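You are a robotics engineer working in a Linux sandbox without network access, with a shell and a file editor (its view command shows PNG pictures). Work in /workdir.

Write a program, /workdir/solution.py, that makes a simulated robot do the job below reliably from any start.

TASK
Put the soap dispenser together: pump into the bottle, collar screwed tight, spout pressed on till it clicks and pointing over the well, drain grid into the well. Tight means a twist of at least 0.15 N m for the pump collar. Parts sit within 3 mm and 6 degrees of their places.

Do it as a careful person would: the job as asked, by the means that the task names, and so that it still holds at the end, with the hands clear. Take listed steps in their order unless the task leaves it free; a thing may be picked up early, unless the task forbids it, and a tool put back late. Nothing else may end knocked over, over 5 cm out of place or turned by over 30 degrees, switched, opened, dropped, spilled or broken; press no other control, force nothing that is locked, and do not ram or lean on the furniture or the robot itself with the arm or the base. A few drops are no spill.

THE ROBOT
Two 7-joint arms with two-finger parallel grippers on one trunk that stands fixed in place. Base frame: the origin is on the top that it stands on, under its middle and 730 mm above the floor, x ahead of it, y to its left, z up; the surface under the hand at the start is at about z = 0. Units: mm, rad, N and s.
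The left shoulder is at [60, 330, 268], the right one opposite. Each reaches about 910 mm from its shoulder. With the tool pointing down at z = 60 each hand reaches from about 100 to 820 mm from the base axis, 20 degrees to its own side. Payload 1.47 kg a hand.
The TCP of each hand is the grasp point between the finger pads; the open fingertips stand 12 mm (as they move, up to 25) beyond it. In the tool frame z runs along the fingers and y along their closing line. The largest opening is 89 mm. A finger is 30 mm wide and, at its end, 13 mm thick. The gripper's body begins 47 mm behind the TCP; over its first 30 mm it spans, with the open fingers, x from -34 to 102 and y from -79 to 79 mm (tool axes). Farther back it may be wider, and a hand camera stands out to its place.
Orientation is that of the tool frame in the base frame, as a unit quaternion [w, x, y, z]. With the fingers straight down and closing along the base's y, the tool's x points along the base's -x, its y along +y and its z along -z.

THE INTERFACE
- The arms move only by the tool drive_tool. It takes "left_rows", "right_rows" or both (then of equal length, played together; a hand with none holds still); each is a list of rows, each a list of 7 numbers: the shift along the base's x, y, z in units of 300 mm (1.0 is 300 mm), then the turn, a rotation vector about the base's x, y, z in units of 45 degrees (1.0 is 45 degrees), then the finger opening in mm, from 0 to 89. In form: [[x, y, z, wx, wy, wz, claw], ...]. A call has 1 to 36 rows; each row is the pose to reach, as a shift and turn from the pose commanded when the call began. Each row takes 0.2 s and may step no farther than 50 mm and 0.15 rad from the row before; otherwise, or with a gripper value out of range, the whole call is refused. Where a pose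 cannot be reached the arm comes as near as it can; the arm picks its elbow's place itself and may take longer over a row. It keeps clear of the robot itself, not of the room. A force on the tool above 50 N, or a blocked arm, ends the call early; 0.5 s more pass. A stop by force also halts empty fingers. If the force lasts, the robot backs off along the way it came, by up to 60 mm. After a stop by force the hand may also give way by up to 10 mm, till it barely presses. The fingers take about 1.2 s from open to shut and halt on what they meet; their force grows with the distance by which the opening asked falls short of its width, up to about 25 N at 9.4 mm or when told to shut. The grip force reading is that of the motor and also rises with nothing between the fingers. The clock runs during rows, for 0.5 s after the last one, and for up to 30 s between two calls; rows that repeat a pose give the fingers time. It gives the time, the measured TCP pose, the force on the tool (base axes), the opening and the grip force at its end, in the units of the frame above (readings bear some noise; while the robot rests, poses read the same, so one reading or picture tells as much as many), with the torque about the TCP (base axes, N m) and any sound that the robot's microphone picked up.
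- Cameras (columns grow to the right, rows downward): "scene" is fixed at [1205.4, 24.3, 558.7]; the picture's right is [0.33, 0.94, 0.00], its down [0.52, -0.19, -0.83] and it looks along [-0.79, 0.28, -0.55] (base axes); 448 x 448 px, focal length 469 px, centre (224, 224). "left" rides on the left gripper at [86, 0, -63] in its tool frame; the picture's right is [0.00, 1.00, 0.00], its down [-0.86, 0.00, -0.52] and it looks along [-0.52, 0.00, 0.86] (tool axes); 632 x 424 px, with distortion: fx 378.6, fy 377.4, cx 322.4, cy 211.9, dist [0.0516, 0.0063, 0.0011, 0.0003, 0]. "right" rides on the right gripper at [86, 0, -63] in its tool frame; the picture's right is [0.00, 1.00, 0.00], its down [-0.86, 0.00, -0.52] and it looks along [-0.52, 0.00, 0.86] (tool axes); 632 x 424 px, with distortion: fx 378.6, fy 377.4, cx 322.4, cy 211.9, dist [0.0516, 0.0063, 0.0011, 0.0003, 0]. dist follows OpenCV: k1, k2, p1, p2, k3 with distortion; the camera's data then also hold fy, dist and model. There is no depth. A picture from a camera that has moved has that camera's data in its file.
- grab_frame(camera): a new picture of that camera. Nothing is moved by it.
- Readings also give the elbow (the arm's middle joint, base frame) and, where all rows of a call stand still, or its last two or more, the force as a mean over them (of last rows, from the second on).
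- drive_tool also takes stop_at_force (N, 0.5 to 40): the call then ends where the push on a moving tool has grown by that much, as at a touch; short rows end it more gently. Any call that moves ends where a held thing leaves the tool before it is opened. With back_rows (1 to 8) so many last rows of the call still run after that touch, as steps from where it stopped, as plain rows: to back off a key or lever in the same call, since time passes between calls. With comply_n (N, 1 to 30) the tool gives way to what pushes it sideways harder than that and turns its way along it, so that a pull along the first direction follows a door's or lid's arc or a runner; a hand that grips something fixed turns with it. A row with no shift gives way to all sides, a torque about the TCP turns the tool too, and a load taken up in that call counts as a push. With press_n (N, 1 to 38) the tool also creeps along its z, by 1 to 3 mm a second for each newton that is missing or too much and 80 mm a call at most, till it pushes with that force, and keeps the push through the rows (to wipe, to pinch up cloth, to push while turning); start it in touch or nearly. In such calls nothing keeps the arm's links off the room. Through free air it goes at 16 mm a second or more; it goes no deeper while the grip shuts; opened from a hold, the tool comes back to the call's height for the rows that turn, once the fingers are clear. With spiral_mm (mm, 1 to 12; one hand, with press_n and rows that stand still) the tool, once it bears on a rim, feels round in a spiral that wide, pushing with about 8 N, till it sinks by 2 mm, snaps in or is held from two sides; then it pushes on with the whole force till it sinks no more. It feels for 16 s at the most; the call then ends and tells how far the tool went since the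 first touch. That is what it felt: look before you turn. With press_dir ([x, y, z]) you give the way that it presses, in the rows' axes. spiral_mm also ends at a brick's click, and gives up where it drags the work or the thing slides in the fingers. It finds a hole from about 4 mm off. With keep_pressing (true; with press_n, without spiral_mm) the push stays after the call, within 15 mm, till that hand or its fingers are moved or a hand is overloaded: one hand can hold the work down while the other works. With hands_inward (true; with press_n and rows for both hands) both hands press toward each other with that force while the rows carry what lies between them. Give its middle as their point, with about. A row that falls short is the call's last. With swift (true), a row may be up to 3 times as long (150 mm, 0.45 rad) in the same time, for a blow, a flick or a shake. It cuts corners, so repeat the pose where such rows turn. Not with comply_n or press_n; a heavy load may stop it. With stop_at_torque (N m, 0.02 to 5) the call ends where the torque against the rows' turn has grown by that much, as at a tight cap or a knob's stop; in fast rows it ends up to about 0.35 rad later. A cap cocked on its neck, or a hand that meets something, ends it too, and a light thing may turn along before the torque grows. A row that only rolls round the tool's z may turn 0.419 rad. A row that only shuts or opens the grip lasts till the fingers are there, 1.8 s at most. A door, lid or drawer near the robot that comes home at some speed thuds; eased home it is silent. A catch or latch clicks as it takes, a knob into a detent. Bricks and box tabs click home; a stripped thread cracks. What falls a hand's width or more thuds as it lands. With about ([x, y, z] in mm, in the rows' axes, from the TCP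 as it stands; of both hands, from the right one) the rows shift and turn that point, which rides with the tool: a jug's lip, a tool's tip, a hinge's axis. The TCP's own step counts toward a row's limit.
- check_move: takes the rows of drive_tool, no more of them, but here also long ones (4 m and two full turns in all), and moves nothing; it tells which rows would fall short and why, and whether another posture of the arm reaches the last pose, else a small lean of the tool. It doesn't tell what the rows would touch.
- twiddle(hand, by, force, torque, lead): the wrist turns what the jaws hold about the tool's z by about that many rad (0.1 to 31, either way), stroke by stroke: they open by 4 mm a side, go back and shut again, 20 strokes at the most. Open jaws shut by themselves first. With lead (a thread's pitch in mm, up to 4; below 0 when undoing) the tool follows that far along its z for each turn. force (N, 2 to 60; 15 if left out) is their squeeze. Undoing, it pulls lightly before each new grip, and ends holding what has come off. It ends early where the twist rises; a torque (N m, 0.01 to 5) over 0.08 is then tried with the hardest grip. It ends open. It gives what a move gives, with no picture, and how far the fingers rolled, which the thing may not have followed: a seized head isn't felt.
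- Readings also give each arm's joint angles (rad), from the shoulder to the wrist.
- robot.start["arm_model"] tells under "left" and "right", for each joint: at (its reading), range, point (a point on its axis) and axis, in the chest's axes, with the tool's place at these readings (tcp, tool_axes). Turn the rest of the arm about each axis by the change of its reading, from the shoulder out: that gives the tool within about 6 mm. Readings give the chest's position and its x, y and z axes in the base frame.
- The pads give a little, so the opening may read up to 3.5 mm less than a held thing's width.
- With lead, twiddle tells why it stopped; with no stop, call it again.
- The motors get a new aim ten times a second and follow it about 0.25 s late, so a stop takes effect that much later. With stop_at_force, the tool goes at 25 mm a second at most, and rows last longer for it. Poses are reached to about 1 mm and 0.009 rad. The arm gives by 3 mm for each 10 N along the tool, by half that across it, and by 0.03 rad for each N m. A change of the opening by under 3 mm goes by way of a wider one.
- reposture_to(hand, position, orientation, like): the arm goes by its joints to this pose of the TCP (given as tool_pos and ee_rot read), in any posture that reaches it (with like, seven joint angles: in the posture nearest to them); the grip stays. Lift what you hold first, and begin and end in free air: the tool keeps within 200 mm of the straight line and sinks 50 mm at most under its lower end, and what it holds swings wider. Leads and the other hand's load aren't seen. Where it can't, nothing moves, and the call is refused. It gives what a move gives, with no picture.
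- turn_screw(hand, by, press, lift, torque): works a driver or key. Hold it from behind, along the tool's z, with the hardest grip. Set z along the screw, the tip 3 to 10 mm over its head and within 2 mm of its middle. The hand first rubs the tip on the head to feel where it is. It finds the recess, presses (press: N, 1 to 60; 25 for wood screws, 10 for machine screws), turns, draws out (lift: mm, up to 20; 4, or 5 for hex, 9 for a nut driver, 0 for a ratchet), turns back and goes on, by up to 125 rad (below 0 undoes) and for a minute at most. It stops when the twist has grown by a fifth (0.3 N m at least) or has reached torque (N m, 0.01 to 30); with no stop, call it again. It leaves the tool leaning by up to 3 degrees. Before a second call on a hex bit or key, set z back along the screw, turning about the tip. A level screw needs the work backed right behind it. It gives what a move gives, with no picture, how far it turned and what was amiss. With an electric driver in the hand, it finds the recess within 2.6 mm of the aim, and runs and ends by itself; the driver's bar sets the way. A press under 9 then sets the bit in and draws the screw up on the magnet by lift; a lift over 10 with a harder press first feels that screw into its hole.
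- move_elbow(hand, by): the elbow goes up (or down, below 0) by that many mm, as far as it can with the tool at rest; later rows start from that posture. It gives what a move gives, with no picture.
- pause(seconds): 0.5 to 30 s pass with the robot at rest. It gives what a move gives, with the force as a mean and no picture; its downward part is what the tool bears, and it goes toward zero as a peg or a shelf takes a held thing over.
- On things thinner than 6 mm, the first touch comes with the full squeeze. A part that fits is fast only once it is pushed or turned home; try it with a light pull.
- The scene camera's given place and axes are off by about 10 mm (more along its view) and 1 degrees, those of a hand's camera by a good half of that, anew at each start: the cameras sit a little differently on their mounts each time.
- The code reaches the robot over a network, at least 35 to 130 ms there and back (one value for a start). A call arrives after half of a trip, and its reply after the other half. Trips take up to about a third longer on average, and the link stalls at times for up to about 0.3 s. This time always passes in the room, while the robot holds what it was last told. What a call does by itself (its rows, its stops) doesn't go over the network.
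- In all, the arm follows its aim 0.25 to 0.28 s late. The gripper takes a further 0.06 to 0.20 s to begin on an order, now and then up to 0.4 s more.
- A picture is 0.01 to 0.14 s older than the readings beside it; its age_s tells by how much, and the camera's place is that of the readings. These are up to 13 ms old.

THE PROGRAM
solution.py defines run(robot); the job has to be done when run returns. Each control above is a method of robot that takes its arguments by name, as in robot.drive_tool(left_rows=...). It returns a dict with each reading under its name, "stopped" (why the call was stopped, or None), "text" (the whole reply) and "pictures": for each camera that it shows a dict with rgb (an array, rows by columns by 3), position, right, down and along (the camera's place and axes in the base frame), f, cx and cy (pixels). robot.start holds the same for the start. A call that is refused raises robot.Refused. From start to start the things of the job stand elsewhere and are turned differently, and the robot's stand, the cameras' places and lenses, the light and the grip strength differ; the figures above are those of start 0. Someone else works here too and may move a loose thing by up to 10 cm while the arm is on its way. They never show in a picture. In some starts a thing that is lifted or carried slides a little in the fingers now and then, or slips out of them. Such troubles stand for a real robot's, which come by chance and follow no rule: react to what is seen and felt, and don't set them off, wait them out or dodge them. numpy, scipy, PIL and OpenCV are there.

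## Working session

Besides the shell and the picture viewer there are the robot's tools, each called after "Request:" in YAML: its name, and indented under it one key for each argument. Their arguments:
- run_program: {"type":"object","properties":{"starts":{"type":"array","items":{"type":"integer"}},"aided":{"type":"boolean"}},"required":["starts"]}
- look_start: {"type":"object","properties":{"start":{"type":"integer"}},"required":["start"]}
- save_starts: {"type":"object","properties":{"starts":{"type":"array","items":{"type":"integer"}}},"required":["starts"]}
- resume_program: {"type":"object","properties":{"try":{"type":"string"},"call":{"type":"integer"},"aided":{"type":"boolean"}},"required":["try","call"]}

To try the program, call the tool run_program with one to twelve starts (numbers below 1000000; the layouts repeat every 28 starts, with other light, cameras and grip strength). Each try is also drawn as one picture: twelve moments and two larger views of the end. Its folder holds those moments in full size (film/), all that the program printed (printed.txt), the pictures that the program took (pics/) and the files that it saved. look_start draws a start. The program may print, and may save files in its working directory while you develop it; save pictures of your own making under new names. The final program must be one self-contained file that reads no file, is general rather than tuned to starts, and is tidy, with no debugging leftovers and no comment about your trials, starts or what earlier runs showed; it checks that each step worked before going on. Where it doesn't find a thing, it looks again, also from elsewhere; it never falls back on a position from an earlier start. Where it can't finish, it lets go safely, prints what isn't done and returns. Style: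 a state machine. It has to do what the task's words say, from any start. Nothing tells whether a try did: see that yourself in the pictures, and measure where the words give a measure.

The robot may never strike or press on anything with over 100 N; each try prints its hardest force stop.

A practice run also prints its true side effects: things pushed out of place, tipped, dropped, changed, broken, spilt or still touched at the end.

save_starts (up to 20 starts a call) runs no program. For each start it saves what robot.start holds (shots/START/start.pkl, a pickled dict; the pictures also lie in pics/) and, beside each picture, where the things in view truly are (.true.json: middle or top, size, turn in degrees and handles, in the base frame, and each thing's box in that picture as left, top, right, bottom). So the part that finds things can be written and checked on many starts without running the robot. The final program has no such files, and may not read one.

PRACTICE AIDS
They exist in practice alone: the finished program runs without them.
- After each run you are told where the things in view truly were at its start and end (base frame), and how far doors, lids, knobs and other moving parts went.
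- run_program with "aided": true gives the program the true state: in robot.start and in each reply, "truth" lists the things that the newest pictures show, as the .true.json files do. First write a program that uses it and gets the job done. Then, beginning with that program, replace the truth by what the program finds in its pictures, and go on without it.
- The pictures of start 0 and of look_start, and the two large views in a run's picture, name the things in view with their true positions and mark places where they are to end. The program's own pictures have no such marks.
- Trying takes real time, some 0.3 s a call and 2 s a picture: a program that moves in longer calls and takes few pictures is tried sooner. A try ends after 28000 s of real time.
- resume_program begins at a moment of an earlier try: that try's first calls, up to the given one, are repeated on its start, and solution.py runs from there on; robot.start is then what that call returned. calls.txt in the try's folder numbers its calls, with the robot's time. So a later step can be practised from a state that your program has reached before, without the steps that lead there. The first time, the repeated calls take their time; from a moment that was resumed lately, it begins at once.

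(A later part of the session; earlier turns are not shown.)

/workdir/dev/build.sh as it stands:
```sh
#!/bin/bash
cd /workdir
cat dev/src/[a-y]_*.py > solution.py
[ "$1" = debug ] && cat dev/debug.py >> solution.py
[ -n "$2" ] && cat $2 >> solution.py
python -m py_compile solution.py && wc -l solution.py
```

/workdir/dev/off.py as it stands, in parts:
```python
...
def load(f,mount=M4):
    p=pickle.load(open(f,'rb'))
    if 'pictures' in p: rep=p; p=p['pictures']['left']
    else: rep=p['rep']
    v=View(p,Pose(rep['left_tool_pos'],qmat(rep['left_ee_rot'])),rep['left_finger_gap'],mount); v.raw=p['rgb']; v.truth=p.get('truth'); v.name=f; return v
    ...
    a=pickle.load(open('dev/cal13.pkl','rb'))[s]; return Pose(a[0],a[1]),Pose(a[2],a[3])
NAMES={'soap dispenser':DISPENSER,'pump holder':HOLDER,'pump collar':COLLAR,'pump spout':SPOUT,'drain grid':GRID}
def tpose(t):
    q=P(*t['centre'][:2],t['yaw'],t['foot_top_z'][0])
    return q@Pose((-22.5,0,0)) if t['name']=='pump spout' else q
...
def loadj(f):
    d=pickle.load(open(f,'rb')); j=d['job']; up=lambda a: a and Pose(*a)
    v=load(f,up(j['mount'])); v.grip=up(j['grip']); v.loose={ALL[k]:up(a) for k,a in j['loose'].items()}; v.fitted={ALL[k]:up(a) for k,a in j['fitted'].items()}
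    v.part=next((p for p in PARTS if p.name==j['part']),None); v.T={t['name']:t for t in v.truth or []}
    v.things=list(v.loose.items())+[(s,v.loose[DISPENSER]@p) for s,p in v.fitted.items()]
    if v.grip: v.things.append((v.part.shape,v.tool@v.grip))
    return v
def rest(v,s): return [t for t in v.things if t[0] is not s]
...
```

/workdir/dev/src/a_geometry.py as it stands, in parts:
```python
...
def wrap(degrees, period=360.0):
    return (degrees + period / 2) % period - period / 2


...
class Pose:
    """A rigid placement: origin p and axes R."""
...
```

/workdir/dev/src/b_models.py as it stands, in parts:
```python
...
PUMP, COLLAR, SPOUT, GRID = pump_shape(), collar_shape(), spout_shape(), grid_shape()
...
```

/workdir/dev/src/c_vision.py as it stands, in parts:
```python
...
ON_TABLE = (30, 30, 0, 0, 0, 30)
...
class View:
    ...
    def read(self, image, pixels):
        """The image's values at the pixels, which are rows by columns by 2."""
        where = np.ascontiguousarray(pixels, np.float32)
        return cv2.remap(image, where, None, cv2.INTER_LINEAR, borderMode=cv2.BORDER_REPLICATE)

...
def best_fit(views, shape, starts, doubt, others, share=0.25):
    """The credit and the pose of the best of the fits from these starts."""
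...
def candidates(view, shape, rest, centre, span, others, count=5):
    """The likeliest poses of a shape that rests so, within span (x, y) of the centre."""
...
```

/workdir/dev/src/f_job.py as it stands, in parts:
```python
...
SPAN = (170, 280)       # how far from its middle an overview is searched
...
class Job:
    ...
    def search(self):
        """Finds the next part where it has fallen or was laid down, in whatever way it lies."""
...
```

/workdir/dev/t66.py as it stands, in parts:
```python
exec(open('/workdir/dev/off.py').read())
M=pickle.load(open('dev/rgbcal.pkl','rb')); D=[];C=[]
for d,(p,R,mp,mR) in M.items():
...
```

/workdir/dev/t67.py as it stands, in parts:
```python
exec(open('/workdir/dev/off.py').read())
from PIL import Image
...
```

```bash
cd /workdir; cat > dev/t69.py <<'E'
exec(open('/workdir/dev/off.py').read())
M=pickle.load(open('dev/rgbcal.pkl','rb'))
ds=sorted(M)[int(sys.argv[1])::2]
out=[]
for d in ds:
    mount=Pose(*M[d][2:])
    fs=sorted(glob.glob(d+'/v*_spout_survey.pkl'))[:4]
    for f in fs:
        j=loadj(f); v=load(f,mount); t=j.T.get('pump spout')
        if not t or t['tilt']>5 or t['foot_top_z'][0]>2: continue
        T=tpose(t); others=rest(j,SPOUT)
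        c=candidates(v,SPOUT,Pose(),v.aim,SPAN,others,count=8)
        good=[p for p in c if np.linalg.norm(p.p-T.p)<10 and abs(wrap(p.yaw-T.yaw))<25]; bad=[p for p in c if p not in good]
        sg,pg=best_fit([v],SPOUT,good,ON_TABLE,others,0.5); sb,pb=best_fit([v],SPOUT,bad,ON_TABLE,others,0.5)
        near=pb is not None and np.linalg.norm(pb.p-T.p)<8 and abs(wrap(pb.yaw-T.yaw))<10
        rank=c.index(good[0]) if good else -1
        print(f[5:],'rank',rank,'true %.2f'%sg,'false %.2f'%sb,'(conv)' if near else pb and (pb.p-T.p)[:2].round(),pb and round(wrap(pb.yaw-T.yaw)),flush=True)
E
(timeout 550 python dev/t69.py 0 > dev/t69a.txt &  timeout 550 python dev/t69.py 1 > dev/t69b.txt; wait); cat dev/t69?.txt > dev/t69.txt; wc -l dev/t69.txt; python - <<'E'
import re,numpy as np
L=open('/workdir/dev/t69.txt').read().splitlines()
t=np.array([float(re.search(r'true (\S+)',l)[1]) for l in L]); r=np.array([int(re.search(r'rank (\S+)',l)[1]) for l in L])
print('rank',np.unique(r,return_counts=True)); print('true pct',np.percentile(t[r>=0],[2,10,25,50,75,90]))
F=sorted([(float(re.search(r'false (\S+)',l)[1]),l) for l in L if 'conv' not in l],reverse=True)
for f,l in F[:12]: print(l)
E
```

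```text
74 dev/t69.txt
rank (array([-1,  0,  1,  2,  3]), array([ 1, 67,  3,  2,  1]))
true pct [0.7444 0.802  0.85   0.89   0.91   0.948 ]
039_start2052/v26_spout_survey.pkl rank 0 true 0.90 false 0.76 [-190.  -36.] 136
039_start2091/v26_spout_survey.pkl rank 2 true 0.85 false 0.74 [-144.  -20.] -176
033_start67/v26_spout_survey.pkl rank 0 true 0.92 false 0.71 [-192.   15.] -9
034_start73/v26_spout_survey.pkl rank 0 true 0.86 false 0.70 [-219.  134.] 30
039_start2082/v26_spout_survey.pkl rank 0 true 0.85 false 0.69 [-187.  -13.] 165
033_start64/v26_spout_survey.pkl rank 0 true 0.92 false 0.69 [-193.  -45.] 140
039_start13/v27_spout_survey.pkl rank 0 true 0.74 false 0.64 [-168. -105.] 163
034_start75/v80_spout_survey.pkl rank 0 true 0.89 false 0.64 [-147.  -53.] -173
034_start76/v26_spout_survey.pkl rank 2 true 0.90 false 0.63 [-137.  -83.] -172
039_start2088/v26_spout_survey.pkl rank 0 true 0.89 false 0.61 [-187.  -31.] -162
033_start52/v27_spout_survey.pkl rank 0 true 0.97 false 0.61 [-138. -284.] 16
034_start83/v32_spout_survey.pkl rank 0 true 0.97 false 0.60 [-137.  -89.] 177
```

```bash
cd /workdir; dev/build.sh; cmp solution.py dev/final_041.py && echo same
```

```text
1671 solution.py
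same
```

Request:
run_program:
  starts: [108,109,110,111,112,113,114,115,116,117,118,119]

```text
start 108: the program ran to its end; ended at 533 s after 158 calls; force stops 0; side effects: none; picture: runs/043_start108/film.png
truly, at the start (base frame, mm): soap dispenser middle [616.0, 324.0, 53.0], turned 93.0 degrees; soap pump middle [626.0, 73.0, 73.0], turned 73.0 degrees; drain grid middle [721.0, 493.0, 17.0], turned 94.0 degrees; pump collar middle [723.0, -19.0, 9.0], turned 115.0 degrees; pump spout middle [711.0, 140.0, 12.0], turned 69.0 degrees; spray bottle trigger middle [502.0, -342.0, 225.0], turned to -0.0 degrees (shut 0.0, open 20.0); egg middle [418.0, 317.0, 26.0], turned 77.0 degrees; egg middle [418.0, 267.0, 26.0], turned 77.0 degrees; side plate middle [420.0, 300.0, 10.0], turned 90.0 degrees; spray bottle middle [470.0, -360.0, 135.0], turned -150.0 degrees; mug middle [170.0, 220.0, 48.0], turned -130.0 degrees; pump holder middle [626.0, 73.0, 48.0], turned 73.0 degrees; kitchen scale middle [240.0, -280.0, 9.0], turned -90.0 degrees
truly, at the end (base frame, mm): soap dispenser middle [616.0, 323.0, 53.0], turned 92.0 degrees; soap pump middle [617.0, 265.0, 81.0], turned 80.0 degrees; drain grid middle [614.0, 361.0, 25.0], turned 92.0 degrees; pump collar middle [618.0, 265.0, 102.0], turned 23.0 degrees; pump spout middle [616.0, 288.0, 150.0], turned 92.0 degrees; spray bottle trigger middle [502.0, -342.0, 225.0], turned to -0.0 degrees (shut 0.0, open 20.0); egg middle [418.0, 317.0, 26.0], turned 77.0 degrees; spray bottle middle [470.0, -360.0, 135.0], turned -150.0 degrees; egg middle [418.0, 267.0, 26.0], turned 77.0 degrees; pump holder middle [626.0, 73.0, 48.0], turned 73.0 degrees; side plate middle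 [420.0, 300.0, 10.0], turned 90.0 degrees
truly, parts that move: spray bottle trigger turns from 0 (shut) to 20 (open) degrees: -0 at the start, -0 to -0 on the way, -0 at the end
Setback: the arm was stopped: the held thing left the tool
The collar has slipped out of the fingers.

start 109: the program ran to its end; ended at 587 s after 185 calls; force stops 0; side effects: none; picture: runs/043_start109/film.png
truly, at the start (base frame, mm): soap dispenser middle [591.0, 348.0, 53.0], turned 83.0 degrees; soap pump middle [648.0, 184.0, 73.0], turned 78.0 degrees; drain grid middle [721.0, 448.0, 17.0], turned 114.0 degrees; pump collar middle [685.0, 32.0, 9.0], turned 83.0 degrees; pump spout middle [703.0, 281.0, 12.0], turned 70.0 degrees; egg middle [418.0, 317.0, 26.0], turned 77.0 degrees; egg middle [418.0, 267.0, 26.0], turned 77.0 degrees; side plate middle [420.0, 300.0, 10.0], turned 90.0 degrees; measuring jug middle [200.0, -20.0, 73.0], turned -120.0 degrees; tea towel middle [452.0, -20.0, 3.0]; mug middle [170.0, 220.0, 48.0], turned -130.0 degrees; spray bottle trigger middle [502.0, -341.0, 225.0], turned to -0.0 degrees (shut 0.0, open 20.0); pump holder middle [648.0, 184.0, 48.0], turned 78.0 degrees
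truly, at the end (base frame, mm): soap dispenser middle [593.0, 347.0, 53.0], turned 84.0 degrees; soap pump middle [587.0, 288.0, 81.0], turned 75.0 degrees; drain grid middle [597.0, 384.0, 25.0], turned 84.0 degrees; pump collar middle [586.0, 289.0, 102.0], turned 145.0 degrees; pump spout middle [589.0, 311.0, 150.0], turned 84.0 degrees; spray bottle trigger middle [502.0, -341.0, 225.0], turned to -0.0 degrees (shut 0.0, open 20.0); pump holder middle [648.0, 184.0, 48.0], turned 78.0 degrees; egg middle [418.0, 317.0, 26.0], turned 77.0 degrees; spray bottle middle [470.0, -360.0, 135.0], turned -150.0 degrees; egg middle [418.0, 267.0, 26.0], turned 77.0 degrees; side plate middle [420.0, 300.0, 10.0], turned 90.0 degrees
truly, parts that move: spray bottle trigger turns from 0 (shut) to 20 (open) degrees: -0 at the start, -0 to -0 on the way, -0 at the end
Setback: the collar is not where it was
Setback: the arm was stopped: the held thing left the tool
The collar has slipped out of the fingers.

start 110: the program ran to its end; ended at 522 s after 153 calls; force stops 0; side effects: none; picture: runs/043_start110/film.png
truly, at the start (base frame, mm): soap dispenser middle [610.0, 344.0, 53.0], turned 95.0 degrees; soap pump middle [612.0, 151.0, 73.0], turned 82.0 degrees; drain grid middle [740.0, 450.0, 17.0], turned 90.0 degrees; pump collar middle [748.0, 78.0, 9.0], turned 122.0 degrees; pump spout middle [695.0, 215.0, 12.0], turned 94.0 degrees; egg middle [418.0, 317.0, 26.0], turned 77.0 degrees; tea towel middle [452.0, -20.0, 3.0]; egg middle [418.0, 267.0, 26.0], turned 77.0 degrees; pump holder middle [612.0, 151.0, 48.0], turned 82.0 degrees; side plate middle [420.0, 300.0, 10.0], turned 90.0 degrees; mug middle [170.0,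 220.0, 48.0], turned -130.0 degrees
truly, at the end (base frame, mm): soap dispenser middle [617.0, 346.0, 53.0], turned 88.0 degrees; soap pump middle [614.0, 288.0, 81.0], turned 72.0 degrees; drain grid middle [618.0, 385.0, 25.0], turned -93.0 degrees; pump collar middle [614.0, 288.0, 102.0], turned 119.0 degrees; pump spout middle [614.0, 310.0, 150.0], turned 88.0 degrees; spray bottle trigger middle [502.0, -341.0, 225.0], turned to -0.0 degrees (shut 0.0, open 20.0); pump holder middle [612.0, 151.0, 48.0], turned 82.0 degrees; egg middle [418.0, 317.0, 26.0], turned 77.0 degrees; spray bottle middle [470.0, -360.0, 135.0], turned -150.0 degrees; egg middle [418.0, 267.0, 26.0], turned 77.0 degrees; side plate middle [420.0, 300.0, 10.0], turned 90.0 degrees
truly, parts that move: spray bottle trigger turns from 0 (shut) to 20 (open) degrees: -0 at the start, -0 to -0 on the way, -0 at the end
Setback: the grid is not where it was

start 111: the program ran to its end; ended at 467 s after 143 calls; force stops 0; side effects: none; picture: runs/043_start111/film.png
truly, at the start (base frame, mm): soap dispenser middle [597.0, 260.0, 53.0], turned 87.0 degrees; soap pump middle [674.0, 89.0, 73.0], turned 110.0 degrees; drain grid middle [735.0, 358.0, 17.0], turned 111.0 degrees; pump collar middle [636.0, -19.0, 9.0], turned 83.0 degrees; pump spout middle [696.0, 242.0, 12.0], turned 102.0 degrees; egg middle [418.0, 267.0, 26.0], turned 77.0 degrees; egg middle [418.0, 317.0, 26.0], turned 77.0 degrees; side plate middle [420.0, 300.0, 10.0], turned 90.0 degrees; measuring jug middle [200.0, -20.0, 73.0], turned -120.0 degrees; tea towel middle [452.0, -20.0, 3.0]; mug middle [170.0, 220.0, 48.0], turned -130.0 degrees; spray bottle middle [470.0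, -360.0, 135.0], turned -150.0 degrees; kitchen scale middle [240.0, -280.0, 9.0], turned -90.0 degrees; pump holder middle [674.0, 89.0, 48.0], turned 110.0 degrees
truly, at the end (base frame, mm): soap dispenser middle [597.0, 260.0, 53.0], turned 86.0 degrees; soap pump middle [593.0, 201.0, 81.0], turned 113.0 degrees; drain grid middle [599.0, 298.0, 25.0], turned 86.0 degrees; pump collar middle [593.0, 202.0, 102.0], turned 105.0 degrees; pump spout middle [594.0, 224.0, 150.0], turned 86.0 degrees; pump holder middle [674.0, 89.0, 48.0], turned 110.0 degrees; egg middle [418.0, 317.0, 26.0], turned 77.0 degrees; spray bottle middle [470.0, -360.0, 135.0], turned -150.0 degrees; egg middle [418.0, 267.0, 26.0], turned 77.0 degrees; side plate middle [420.0, 300.0, 10.0], turned 90.0 degrees

start 112: the program ran to its end; ended at 407 s after 134 calls; force stops 0; side effects: none; picture: runs/043_start112/film.png
truly, at the start (base frame, mm): soap dispenser middle [609.0, 323.0, 53.0], turned 79.0 degrees; soap pump middle [632.0, 140.0, 73.0], turned 99.0 degrees; drain grid middle [739.0, 443.0, 17.0], turned 87.0 degrees; pump collar middle [737.0, 69.0, 9.0], turned 110.0 degrees; pump spout middle [726.0, 262.0, 12.0], turned 71.0 degrees; egg middle [418.0, 317.0, 26.0], turned 77.0 degrees; side plate middle [420.0, 300.0, 10.0], turned 90.0 degrees; egg middle [418.0, 267.0, 26.0], turned 77.0 degrees; tea towel middle [452.0, -20.0, 3.0]; spray bottle trigger middle [502.0, -342.0, 225.0], turned to -0.0 degrees (shut 0.0, open 20.0); measuring jug middle [200.0, -20.0, 73.0], turned -120.0 degrees; pump holder middle [632.0, 140.0, 48.0], turned 99.0 degrees; spray bottle middle [470.0, -360.0, 135.0], turned -150.0 degrees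; mug middle [170.0, 220.0, 48.0], turned -130.0 degrees
truly, at the end (base frame, mm): soap dispenser middle [610.0, 322.0, 53.0], turned 78.0 degrees; soap pump middle [597.0, 265.0, 81.0], turned 108.0 degrees; drain grid middle [618.0, 360.0, 25.0], turned 78.0 degrees; pump collar middle [597.0, 265.0, 102.0], turned 125.0 degrees; pump spout middle [602.0, 287.0, 150.0], turned 78.0 degrees; spray bottle trigger middle [502.0, -342.0, 225.0], turned to -0.0 degrees (shut 0.0, open 20.0); pump holder middle [632.0, 140.0, 48.0], turned 99.0 degrees; egg middle [418.0, 317.0, 26.0], turned 77.0 degrees; spray bottle middle [470.0, -360.0, 135.0], turned -150.0 degrees; egg middle [418.0, 267.0, 26.0], turned 77.0 degrees; side plate middle [420.0, 300.0, 10.0], turned 90.0 degrees
truly, parts that move: spray bottle trigger turns from 0 (shut) to 20 (open) degrees: -0 at the start, -0 to -0 on the way, -0 at the end

start 113: the program ran to its end; ended at 494 s after 150 calls; force stops 0; side effects: none; picture: runs/043_start113/film.png
truly, at the start (base frame, mm): soap dispenser middle [613.0, 336.0, 53.0], turned 98.0 degrees; soap pump middle [653.0, 99.0, 73.0], turned 83.0 degrees; drain grid middle [732.0, 372.0, 17.0], turned 88.0 degrees; pump collar middle [608.0, -42.0, 9.0], turned 76.0 degrees; pump spout middle [724.0, 179.0, 12.0], turned 86.0 degrees; egg middle [418.0, 317.0, 26.0], turned 77.0 degrees; egg middle [418.0, 267.0, 26.0], turned 77.0 degrees; side plate middle [420.0, 300.0, 10.0], turned 90.0 degrees; tea towel middle [452.0, -20.0, 3.0]; pump holder middle [653.0, 99.0, 48.0], turned 83.0 degrees; measuring jug middle [200.0, -20.0, 73.0], turned -120.0 degrees; mug middle [170.0, 220.0, 48.0], turned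 -130.0 degrees; kitchen scale middle [240.0, -280.0, 9.0], turned -90.0 degrees
truly, at the end (base frame, mm): soap dispenser middle [612.0, 336.0, 53.0], turned 97.0 degrees; soap pump middle [620.0, 279.0, 81.0], turned 98.0 degrees; drain grid middle [609.0, 374.0, 25.0], turned 97.0 degrees; pump collar middle [620.0, 279.0, 102.0], turned 85.0 degrees; pump spout middle [617.0, 301.0, 150.0], turned 97.0 degrees; pump holder middle [653.0, 99.0, 48.0], turned 83.0 degrees; egg middle [418.0, 317.0, 26.0], turned 77.0 degrees; egg middle [418.0, 267.0, 26.0], turned 77.0 degrees; spray bottle middle [470.0, -360.0, 135.0], turned -150.0 degrees; side plate middle [420.0, 300.0, 10.0], turned 90.0 degrees
Setback: the collar is not where it was

start 114: the program ran to its end; ended at 452 s after 143 calls; force stops 0; side effects: none; picture: runs/043_start114/film.png
truly, at the start (base frame, mm): soap dispenser middle [607.0, 307.0, 53.0], turned 86.0 degrees; soap pump middle [731.0, 81.0, 73.0], turned 81.0 degrees; drain grid middle [664.0, 497.0, 17.0], turned 78.0 degrees; pump collar middle [695.0, -17.0, 9.0], turned 102.0 degrees; pump spout middle [655.0, 144.0, 12.0], turned 78.0 degrees; egg middle [418.0, 317.0, 26.0], turned 77.0 degrees; tea towel middle [452.0, -20.0, 3.0]; egg middle [418.0, 267.0, 26.0], turned 77.0 degrees; side plate middle [420.0, 300.0, 10.0], turned 90.0 degrees; spray bottle middle [470.0, -360.0, 135.0], turned -150.0 degrees; measuring jug middle [200.0, -20.0, 73.0], turned -120.0 degrees; pump holder middle [731.0, 81.0, 48.0], turned 81.0 degrees; mug middle [170.0, 220.0, 48.0], turned -130.0 degrees
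truly, at the end (base frame, mm): soap dispenser middle [615.0, 307.0, 53.0], turned 77.0 degrees; soap pump middle [601.0, 250.0, 81.0], turned 65.0 degrees; drain grid middle [624.0, 344.0, 25.0], turned 76.0 degrees; pump collar middle [601.0, 250.0, 102.0], turned 55.0 degrees; pump spout middle [606.0, 272.0, 150.0], turned 76.0 degrees; egg middle [418.0, 317.0, 26.0], turned 77.0 degrees; spray bottle middle [470.0, -360.0, 135.0], turned -150.0 degrees; egg middle [418.0, 267.0, 26.0], turned 77.0 degrees; pump holder middle [731.0, 81.0, 48.0], turned 81.0 degrees; side plate middle [420.0, 300.0, 10.0], turned 90.0 degrees
Setback: the dispenser is not where it was

start 115: the program ran to its end; ended at 512 s after 159 calls; force stops 0; side effects: none; picture: runs/043_start115/film.png
truly, at the start (base frame, mm): soap dispenser middle [623.0, 349.0, 53.0], turned 88.0 degrees; soap pump middle [606.0, 73.0, 73.0], turned 87.0 degrees; drain grid middle [734.0, 332.0, 17.0], turned 82.0 degrees; pump collar middle [759.0, 77.0, 9.0], turned 103.0 degrees; pump spout middle [645.0, 183.0, 12.0], turned 72.0 degrees; egg middle [418.0, 317.0, 26.0], turned 77.0 degrees; egg middle [418.0, 267.0, 26.0], turned 77.0 degrees; side plate middle [420.0, 300.0, 10.0], turned 90.0 degrees; pump holder middle [606.0, 73.0, 48.0], turned 87.0 degrees; tea towel middle [452.0, -20.0, 3.0]; mug middle [170.0, 220.0, 48.0], turned -130.0 degrees; measuring jug middle [200.0, -20.0, 73.0], turned -120.0 degrees; spray bottle middle [470.0, -360.0, 135.0], turned -150.0 degrees
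truly, at the end (base frame, mm): soap dispenser middle [624.0, 348.0, 53.0], turned 86.0 degrees; soap pump middle [620.0, 290.0, 81.0], turned 102.0 degrees; drain grid middle [628.0, 385.0, 25.0], turned 86.0 degrees; pump collar middle [620.0, 290.0, 102.0], turned 92.0 degrees; pump spout middle [622.0, 313.0, 150.0], turned 86.0 degrees; egg middle [418.0, 317.0, 26.0], turned 77.0 degrees; spray bottle middle [470.0, -360.0, 135.0], turned -150.0 degrees; egg middle [418.0, 267.0, 26.0], turned 77.0 degrees; pump holder middle [606.0, 73.0, 48.0], turned 87.0 degrees; side plate middle [420.0, 300.0, 10.0], turned 90.0 degrees
Setback: the collar is not where it was

start 116: the program ran to its end; ended at 420 s after 130 calls; force stops 0; side effects: none; picture: runs/043_start116/film.png
truly, at the start (base frame, mm): soap dispenser middle [605.0, 329.0, 53.0], turned 76.0 degrees; soap pump middle [636.0, 108.0, 73.0], turned 77.0 degrees; drain grid middle [750.0, 424.0, 17.0], turned 95.0 degrees; pump collar middle [649.0, 13.0, 9.0], turned 62.0 degrees; pump spout middle [735.0, 200.0, 12.0], turned 101.0 degrees; measuring jug middle [200.0, -20.0, 73.0], turned -120.0 degrees; tea towel middle [452.0, -20.0, 3.0]; egg middle [418.0, 267.0, 26.0], turned 77.0 degrees; egg middle [418.0, 317.0, 26.0], turned 77.0 degrees; side plate middle [420.0, 300.0, 10.0], turned 90.0 degrees; mug middle [170.0, 220.0, 48.0], turned -130.0 degrees; spray bottle middle [470.0, -360.0, 135.0], turned -150.0 degrees; pump holder middle [636.0, 108.0, 48.0], turned 77.0 degrees; kitchen scale middle [240.0, -280.0, 9.0], turned -90.0 degrees
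truly, at the end (base frame, mm): soap dispenser middle [606.0, 328.0, 53.0], turned 75.0 degrees; soap pump middle [591.0, 272.0, 81.0], turned 91.0 degrees; drain grid middle [616.0, 365.0, 25.0], turned 75.0 degrees; pump collar middle [590.0, 272.0, 102.0], turned 109.0 degrees; pump spout middle [597.0, 294.0, 150.0], turned 74.0 degrees; pump holder middle [636.0, 108.0, 48.0], turned 77.0 degrees; egg middle [418.0, 317.0, 26.0], turned 77.0 degrees; spray bottle middle [470.0, -360.0, 135.0], turned -150.0 degrees; egg middle [418.0, 267.0, 26.0], turned 77.0 degrees; side plate middle [420.0, 300.0, 10.0], turned 90.0 degrees

start 117: the program ran to its end; ended at 413 s after 130 calls; force stops 0; side effects: none; picture: runs/043_start117/film.png
truly, at the start (base frame, mm): soap dispenser middle [627.0, 269.0, 53.0], turned 90.0 degrees; soap pump middle [697.0, 91.0, 73.0], turned 112.0 degrees; drain grid middle [656.0, 496.0, 17.0], turned 80.0 degrees; pump collar middle [618.0, -23.0, 9.0], turned 126.0 degrees; pump spout middle [711.0, 189.0, 12.0], turned 104.0 degrees; egg middle [418.0, 317.0, 26.0], turned 77.0 degrees; egg middle [418.0, 267.0, 26.0], turned 77.0 degrees; spray bottle trigger middle [502.0, -341.0, 225.0], turned to -0.0 degrees (shut 0.0, open 20.0); side plate middle [420.0, 300.0, 10.0], turned 90.0 degrees; measuring jug middle [200.0, -20.0, 73.0], turned -120.0 degrees; mug middle [170.0, 220.0, 48.0], turned -130.0 degrees; tea towel middle [452.0, -20.0, 3.0]; spray bottle middle [470.0, -360.0, 135.0], turned -150.0 degrees; kitchen scale middle [240.0, -280.0, 9.0], turned -90.0 degrees
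truly, at the end (base frame, mm): soap dispenser middle [627.0, 269.0, 53.0], turned 89.0 degrees; soap pump middle [625.0, 211.0, 81.0], turned 121.0 degrees; drain grid middle [628.0, 308.0, 25.0], turned 89.0 degrees; pump collar middle [625.0, 211.0, 102.0], turned 124.0 degrees; pump spout middle [626.0, 234.0, 150.0], turned 88.0 degrees; spray bottle trigger middle [502.0, -341.0, 225.0], turned to -0.0 degrees (shut 0.0, open 20.0); pump holder middle [697.0, 91.0, 48.0], turned 112.0 degrees; egg middle [418.0, 317.0, 26.0], turned 77.0 degrees; spray bottle middle [470.0, -360.0, 135.0], turned -150.0 degrees; egg middle [418.0, 267.0, 26.0], turned 77.0 degrees; side plate middle [420.0, 300.0, 10.0], turned 90.0 degrees
truly, parts that move: spray bottle trigger turns from 0 (shut) to 20 (open) degrees: -0 at the start, -0 to -0 on the way, -0 at the end

start 118: the program ran to its end; ended at 443 s after 132 calls; force stops 0; side effects: none; picture: runs/043_start118/film.png
truly, at the start (base frame, mm): soap dispenser middle [626.0, 284.0, 53.0], turned 90.0 degrees; soap pump middle [657.0, 88.0, 73.0], turned 99.0 degrees; drain grid middle [743.0, 345.0, 17.0], turned 95.0 degrees; pump collar middle [729.0, 80.0, 9.0], turned 76.0 degrees; pump spout middle [743.0, 188.0, 12.0], turned 97.0 degrees; egg middle [418.0, 317.0, 26.0], turned 77.0 degrees; egg middle [418.0, 267.0, 26.0], turned 77.0 degrees; side plate middle [420.0, 300.0, 10.0], turned 90.0 degrees; measuring jug middle [200.0, -20.0, 73.0], turned -120.0 degrees; tea towel middle [452.0, -20.0, 3.0]; mug middle [170.0, 220.0, 48.0], turned -130.0 degrees; pump holder middle [657.0, 88.0, 48.0], turned 99.0 degrees; spray bottle middle [470.0, -360.0, 135.0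], turned -150.0 degrees; kitchen scale middle [240.0, -280.0, 9.0], turned -90.0 degrees
truly, at the end (base frame, mm): soap dispenser middle [627.0, 284.0, 53.0], turned 88.0 degrees; soap pump middle [626.0, 226.0, 81.0], turned 103.0 degrees; drain grid middle [630.0, 323.0, 25.0], turned 88.0 degrees; pump collar middle [625.0, 226.0, 102.0], turned 50.0 degrees; pump spout middle [626.0, 249.0, 150.0], turned 88.0 degrees; pump holder middle [657.0, 88.0, 48.0], turned 99.0 degrees; egg middle [418.0, 317.0, 26.0], turned 77.0 degrees; spray bottle middle [470.0, -360.0, 135.0], turned -150.0 degrees; egg middle [418.0, 267.0, 26.0], turned 77.0 degrees; side plate middle [420.0, 300.0, 10.0], turned 90.0 degrees

start 119: the program ran to its end; ended at 437 s after 134 calls; force stops 0; side effects: none; picture: runs/043_start119/film.png
truly, at the start (base frame, mm): soap dispenser middle [591.0, 283.0, 53.0], turned 94.0 degrees; soap pump middle [652.0, 91.0, 73.0], turned 109.0 degrees; drain grid middle [655.0, 480.0, 17.0], turned 133.0 degrees; pump collar middle [752.0, 81.0, 9.0], turned 127.0 degrees; pump spout middle [751.0, 169.0, 12.0], turned 86.0 degrees; measuring jug middle [200.0, -20.0, 73.0], turned -120.0 degrees; tea towel middle [452.0, -20.0, 3.0]; egg middle [418.0, 317.0, 26.0], turned 77.0 degrees; spray bottle middle [470.0, -360.0, 135.0], turned -150.0 degrees; kitchen scale middle [240.0, -280.0, 9.0], turned -90.0 degrees; pump holder middle [652.0, 91.0, 48.0], turned 109.0 degrees; egg middle [418.0, 267.0, 26.0], turned 77.0 degrees; side plate middle [420.0, 300.0, 10.0], turned 90.0 degrees; mug middle [170.0, 220.0, 48.0], turned -130.0 degrees
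truly, at the end (base frame, mm): soap dispenser middle [593.0, 283.0, 53.0], turned 92.0 degrees; soap pump middle [595.0, 225.0, 81.0], turned 122.0 degrees; drain grid middle [592.0, 322.0, 25.0], turned 92.0 degrees; pump collar middle [595.0, 225.0, 102.0], turned 117.0 degrees; pump spout middle [595.0, 247.0, 150.0], turned 92.0 degrees; pump holder middle [652.0, 91.0, 48.0], turned 109.0 degrees; egg middle [418.0, 317.0, 26.0], turned 77.0 degrees; spray bottle middle [470.0, -360.0, 135.0], turned -150.0 degrees; egg middle [418.0, 267.0, 26.0], turned 77.0 degrees; side plate middle [420.0, 300.0, 10.0], turned 90.0 degrees
```

View /workdir/runs/043_start110/film.png

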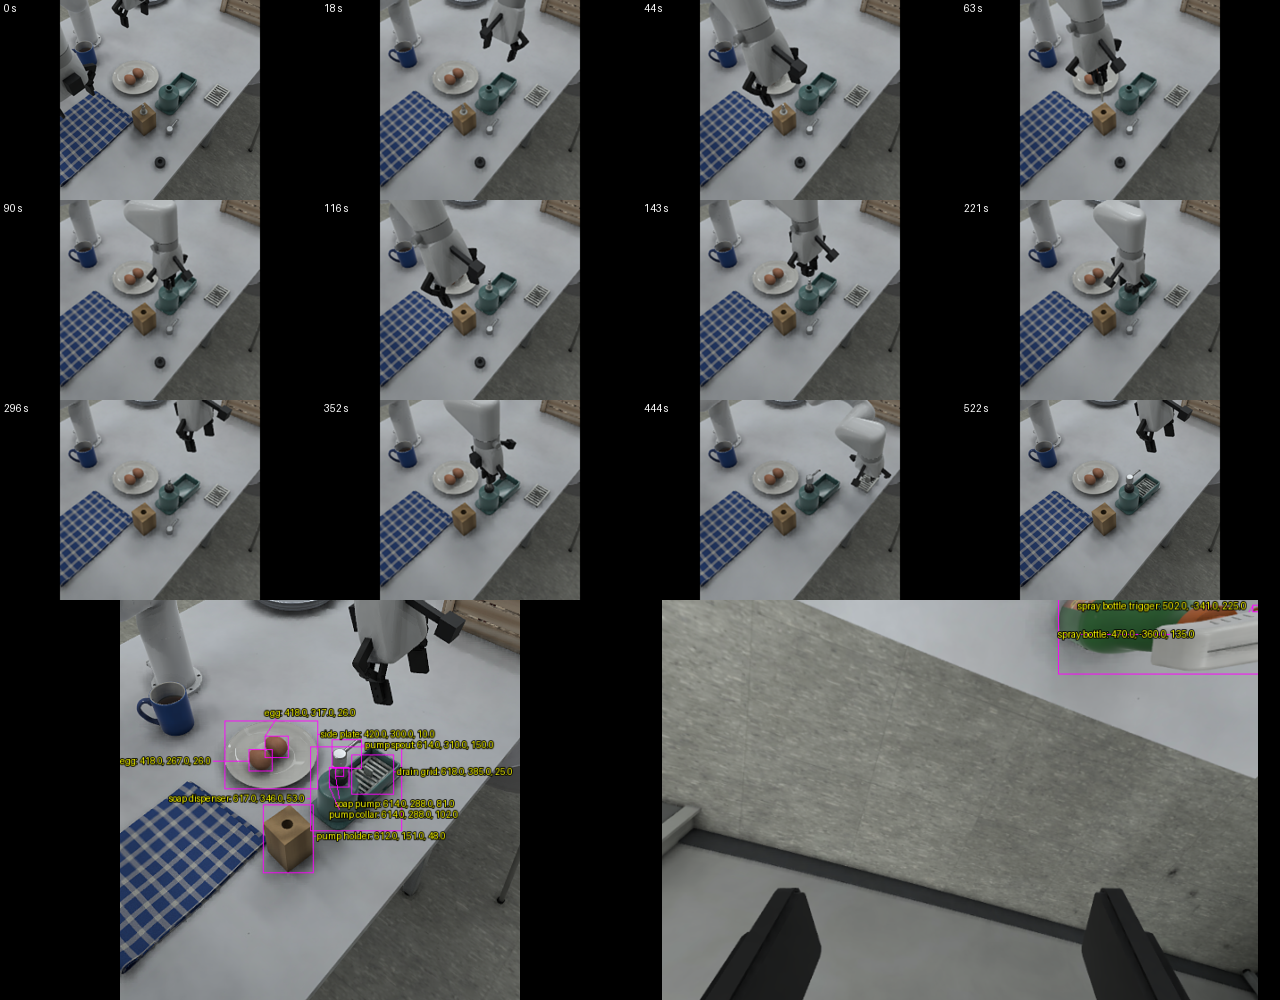

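```bash
cd /workdir; cmp solution.py dev/final_041.py && echo "final file unchanged"; grep -c -i -E "practice|truth|pickle|open\(" solution.py; grep -l "Not done" runs/041_*/printed.txt runs/043_*/printed.txt; echo "slips:"; grep -l slipped runs/041_*/printed.txt runs/043_*/printed.txt; echo "not where it was:"; grep -H "not where" runs/041_*/printed.txt runs/043_*/printed.txt | sed 's/runs\///; s/\/printed.txt:Setback://'
```

```text
final file unchanged
0
slips:
runs/043_start108/printed.txt
runs/043_start109/printed.txt
not where it was:
041_start101 the grid is not where it was
041_start103 the spout is not where it was
041_start106 the spout is not where it was
041_start96 the collar is not where it was
043_start109 the collar is not where it was
043_start110 the grid is not where it was
043_start113 the collar is not where it was
043_start114 the dispenser is not where it was
043_start115 the collar is not where it was
```

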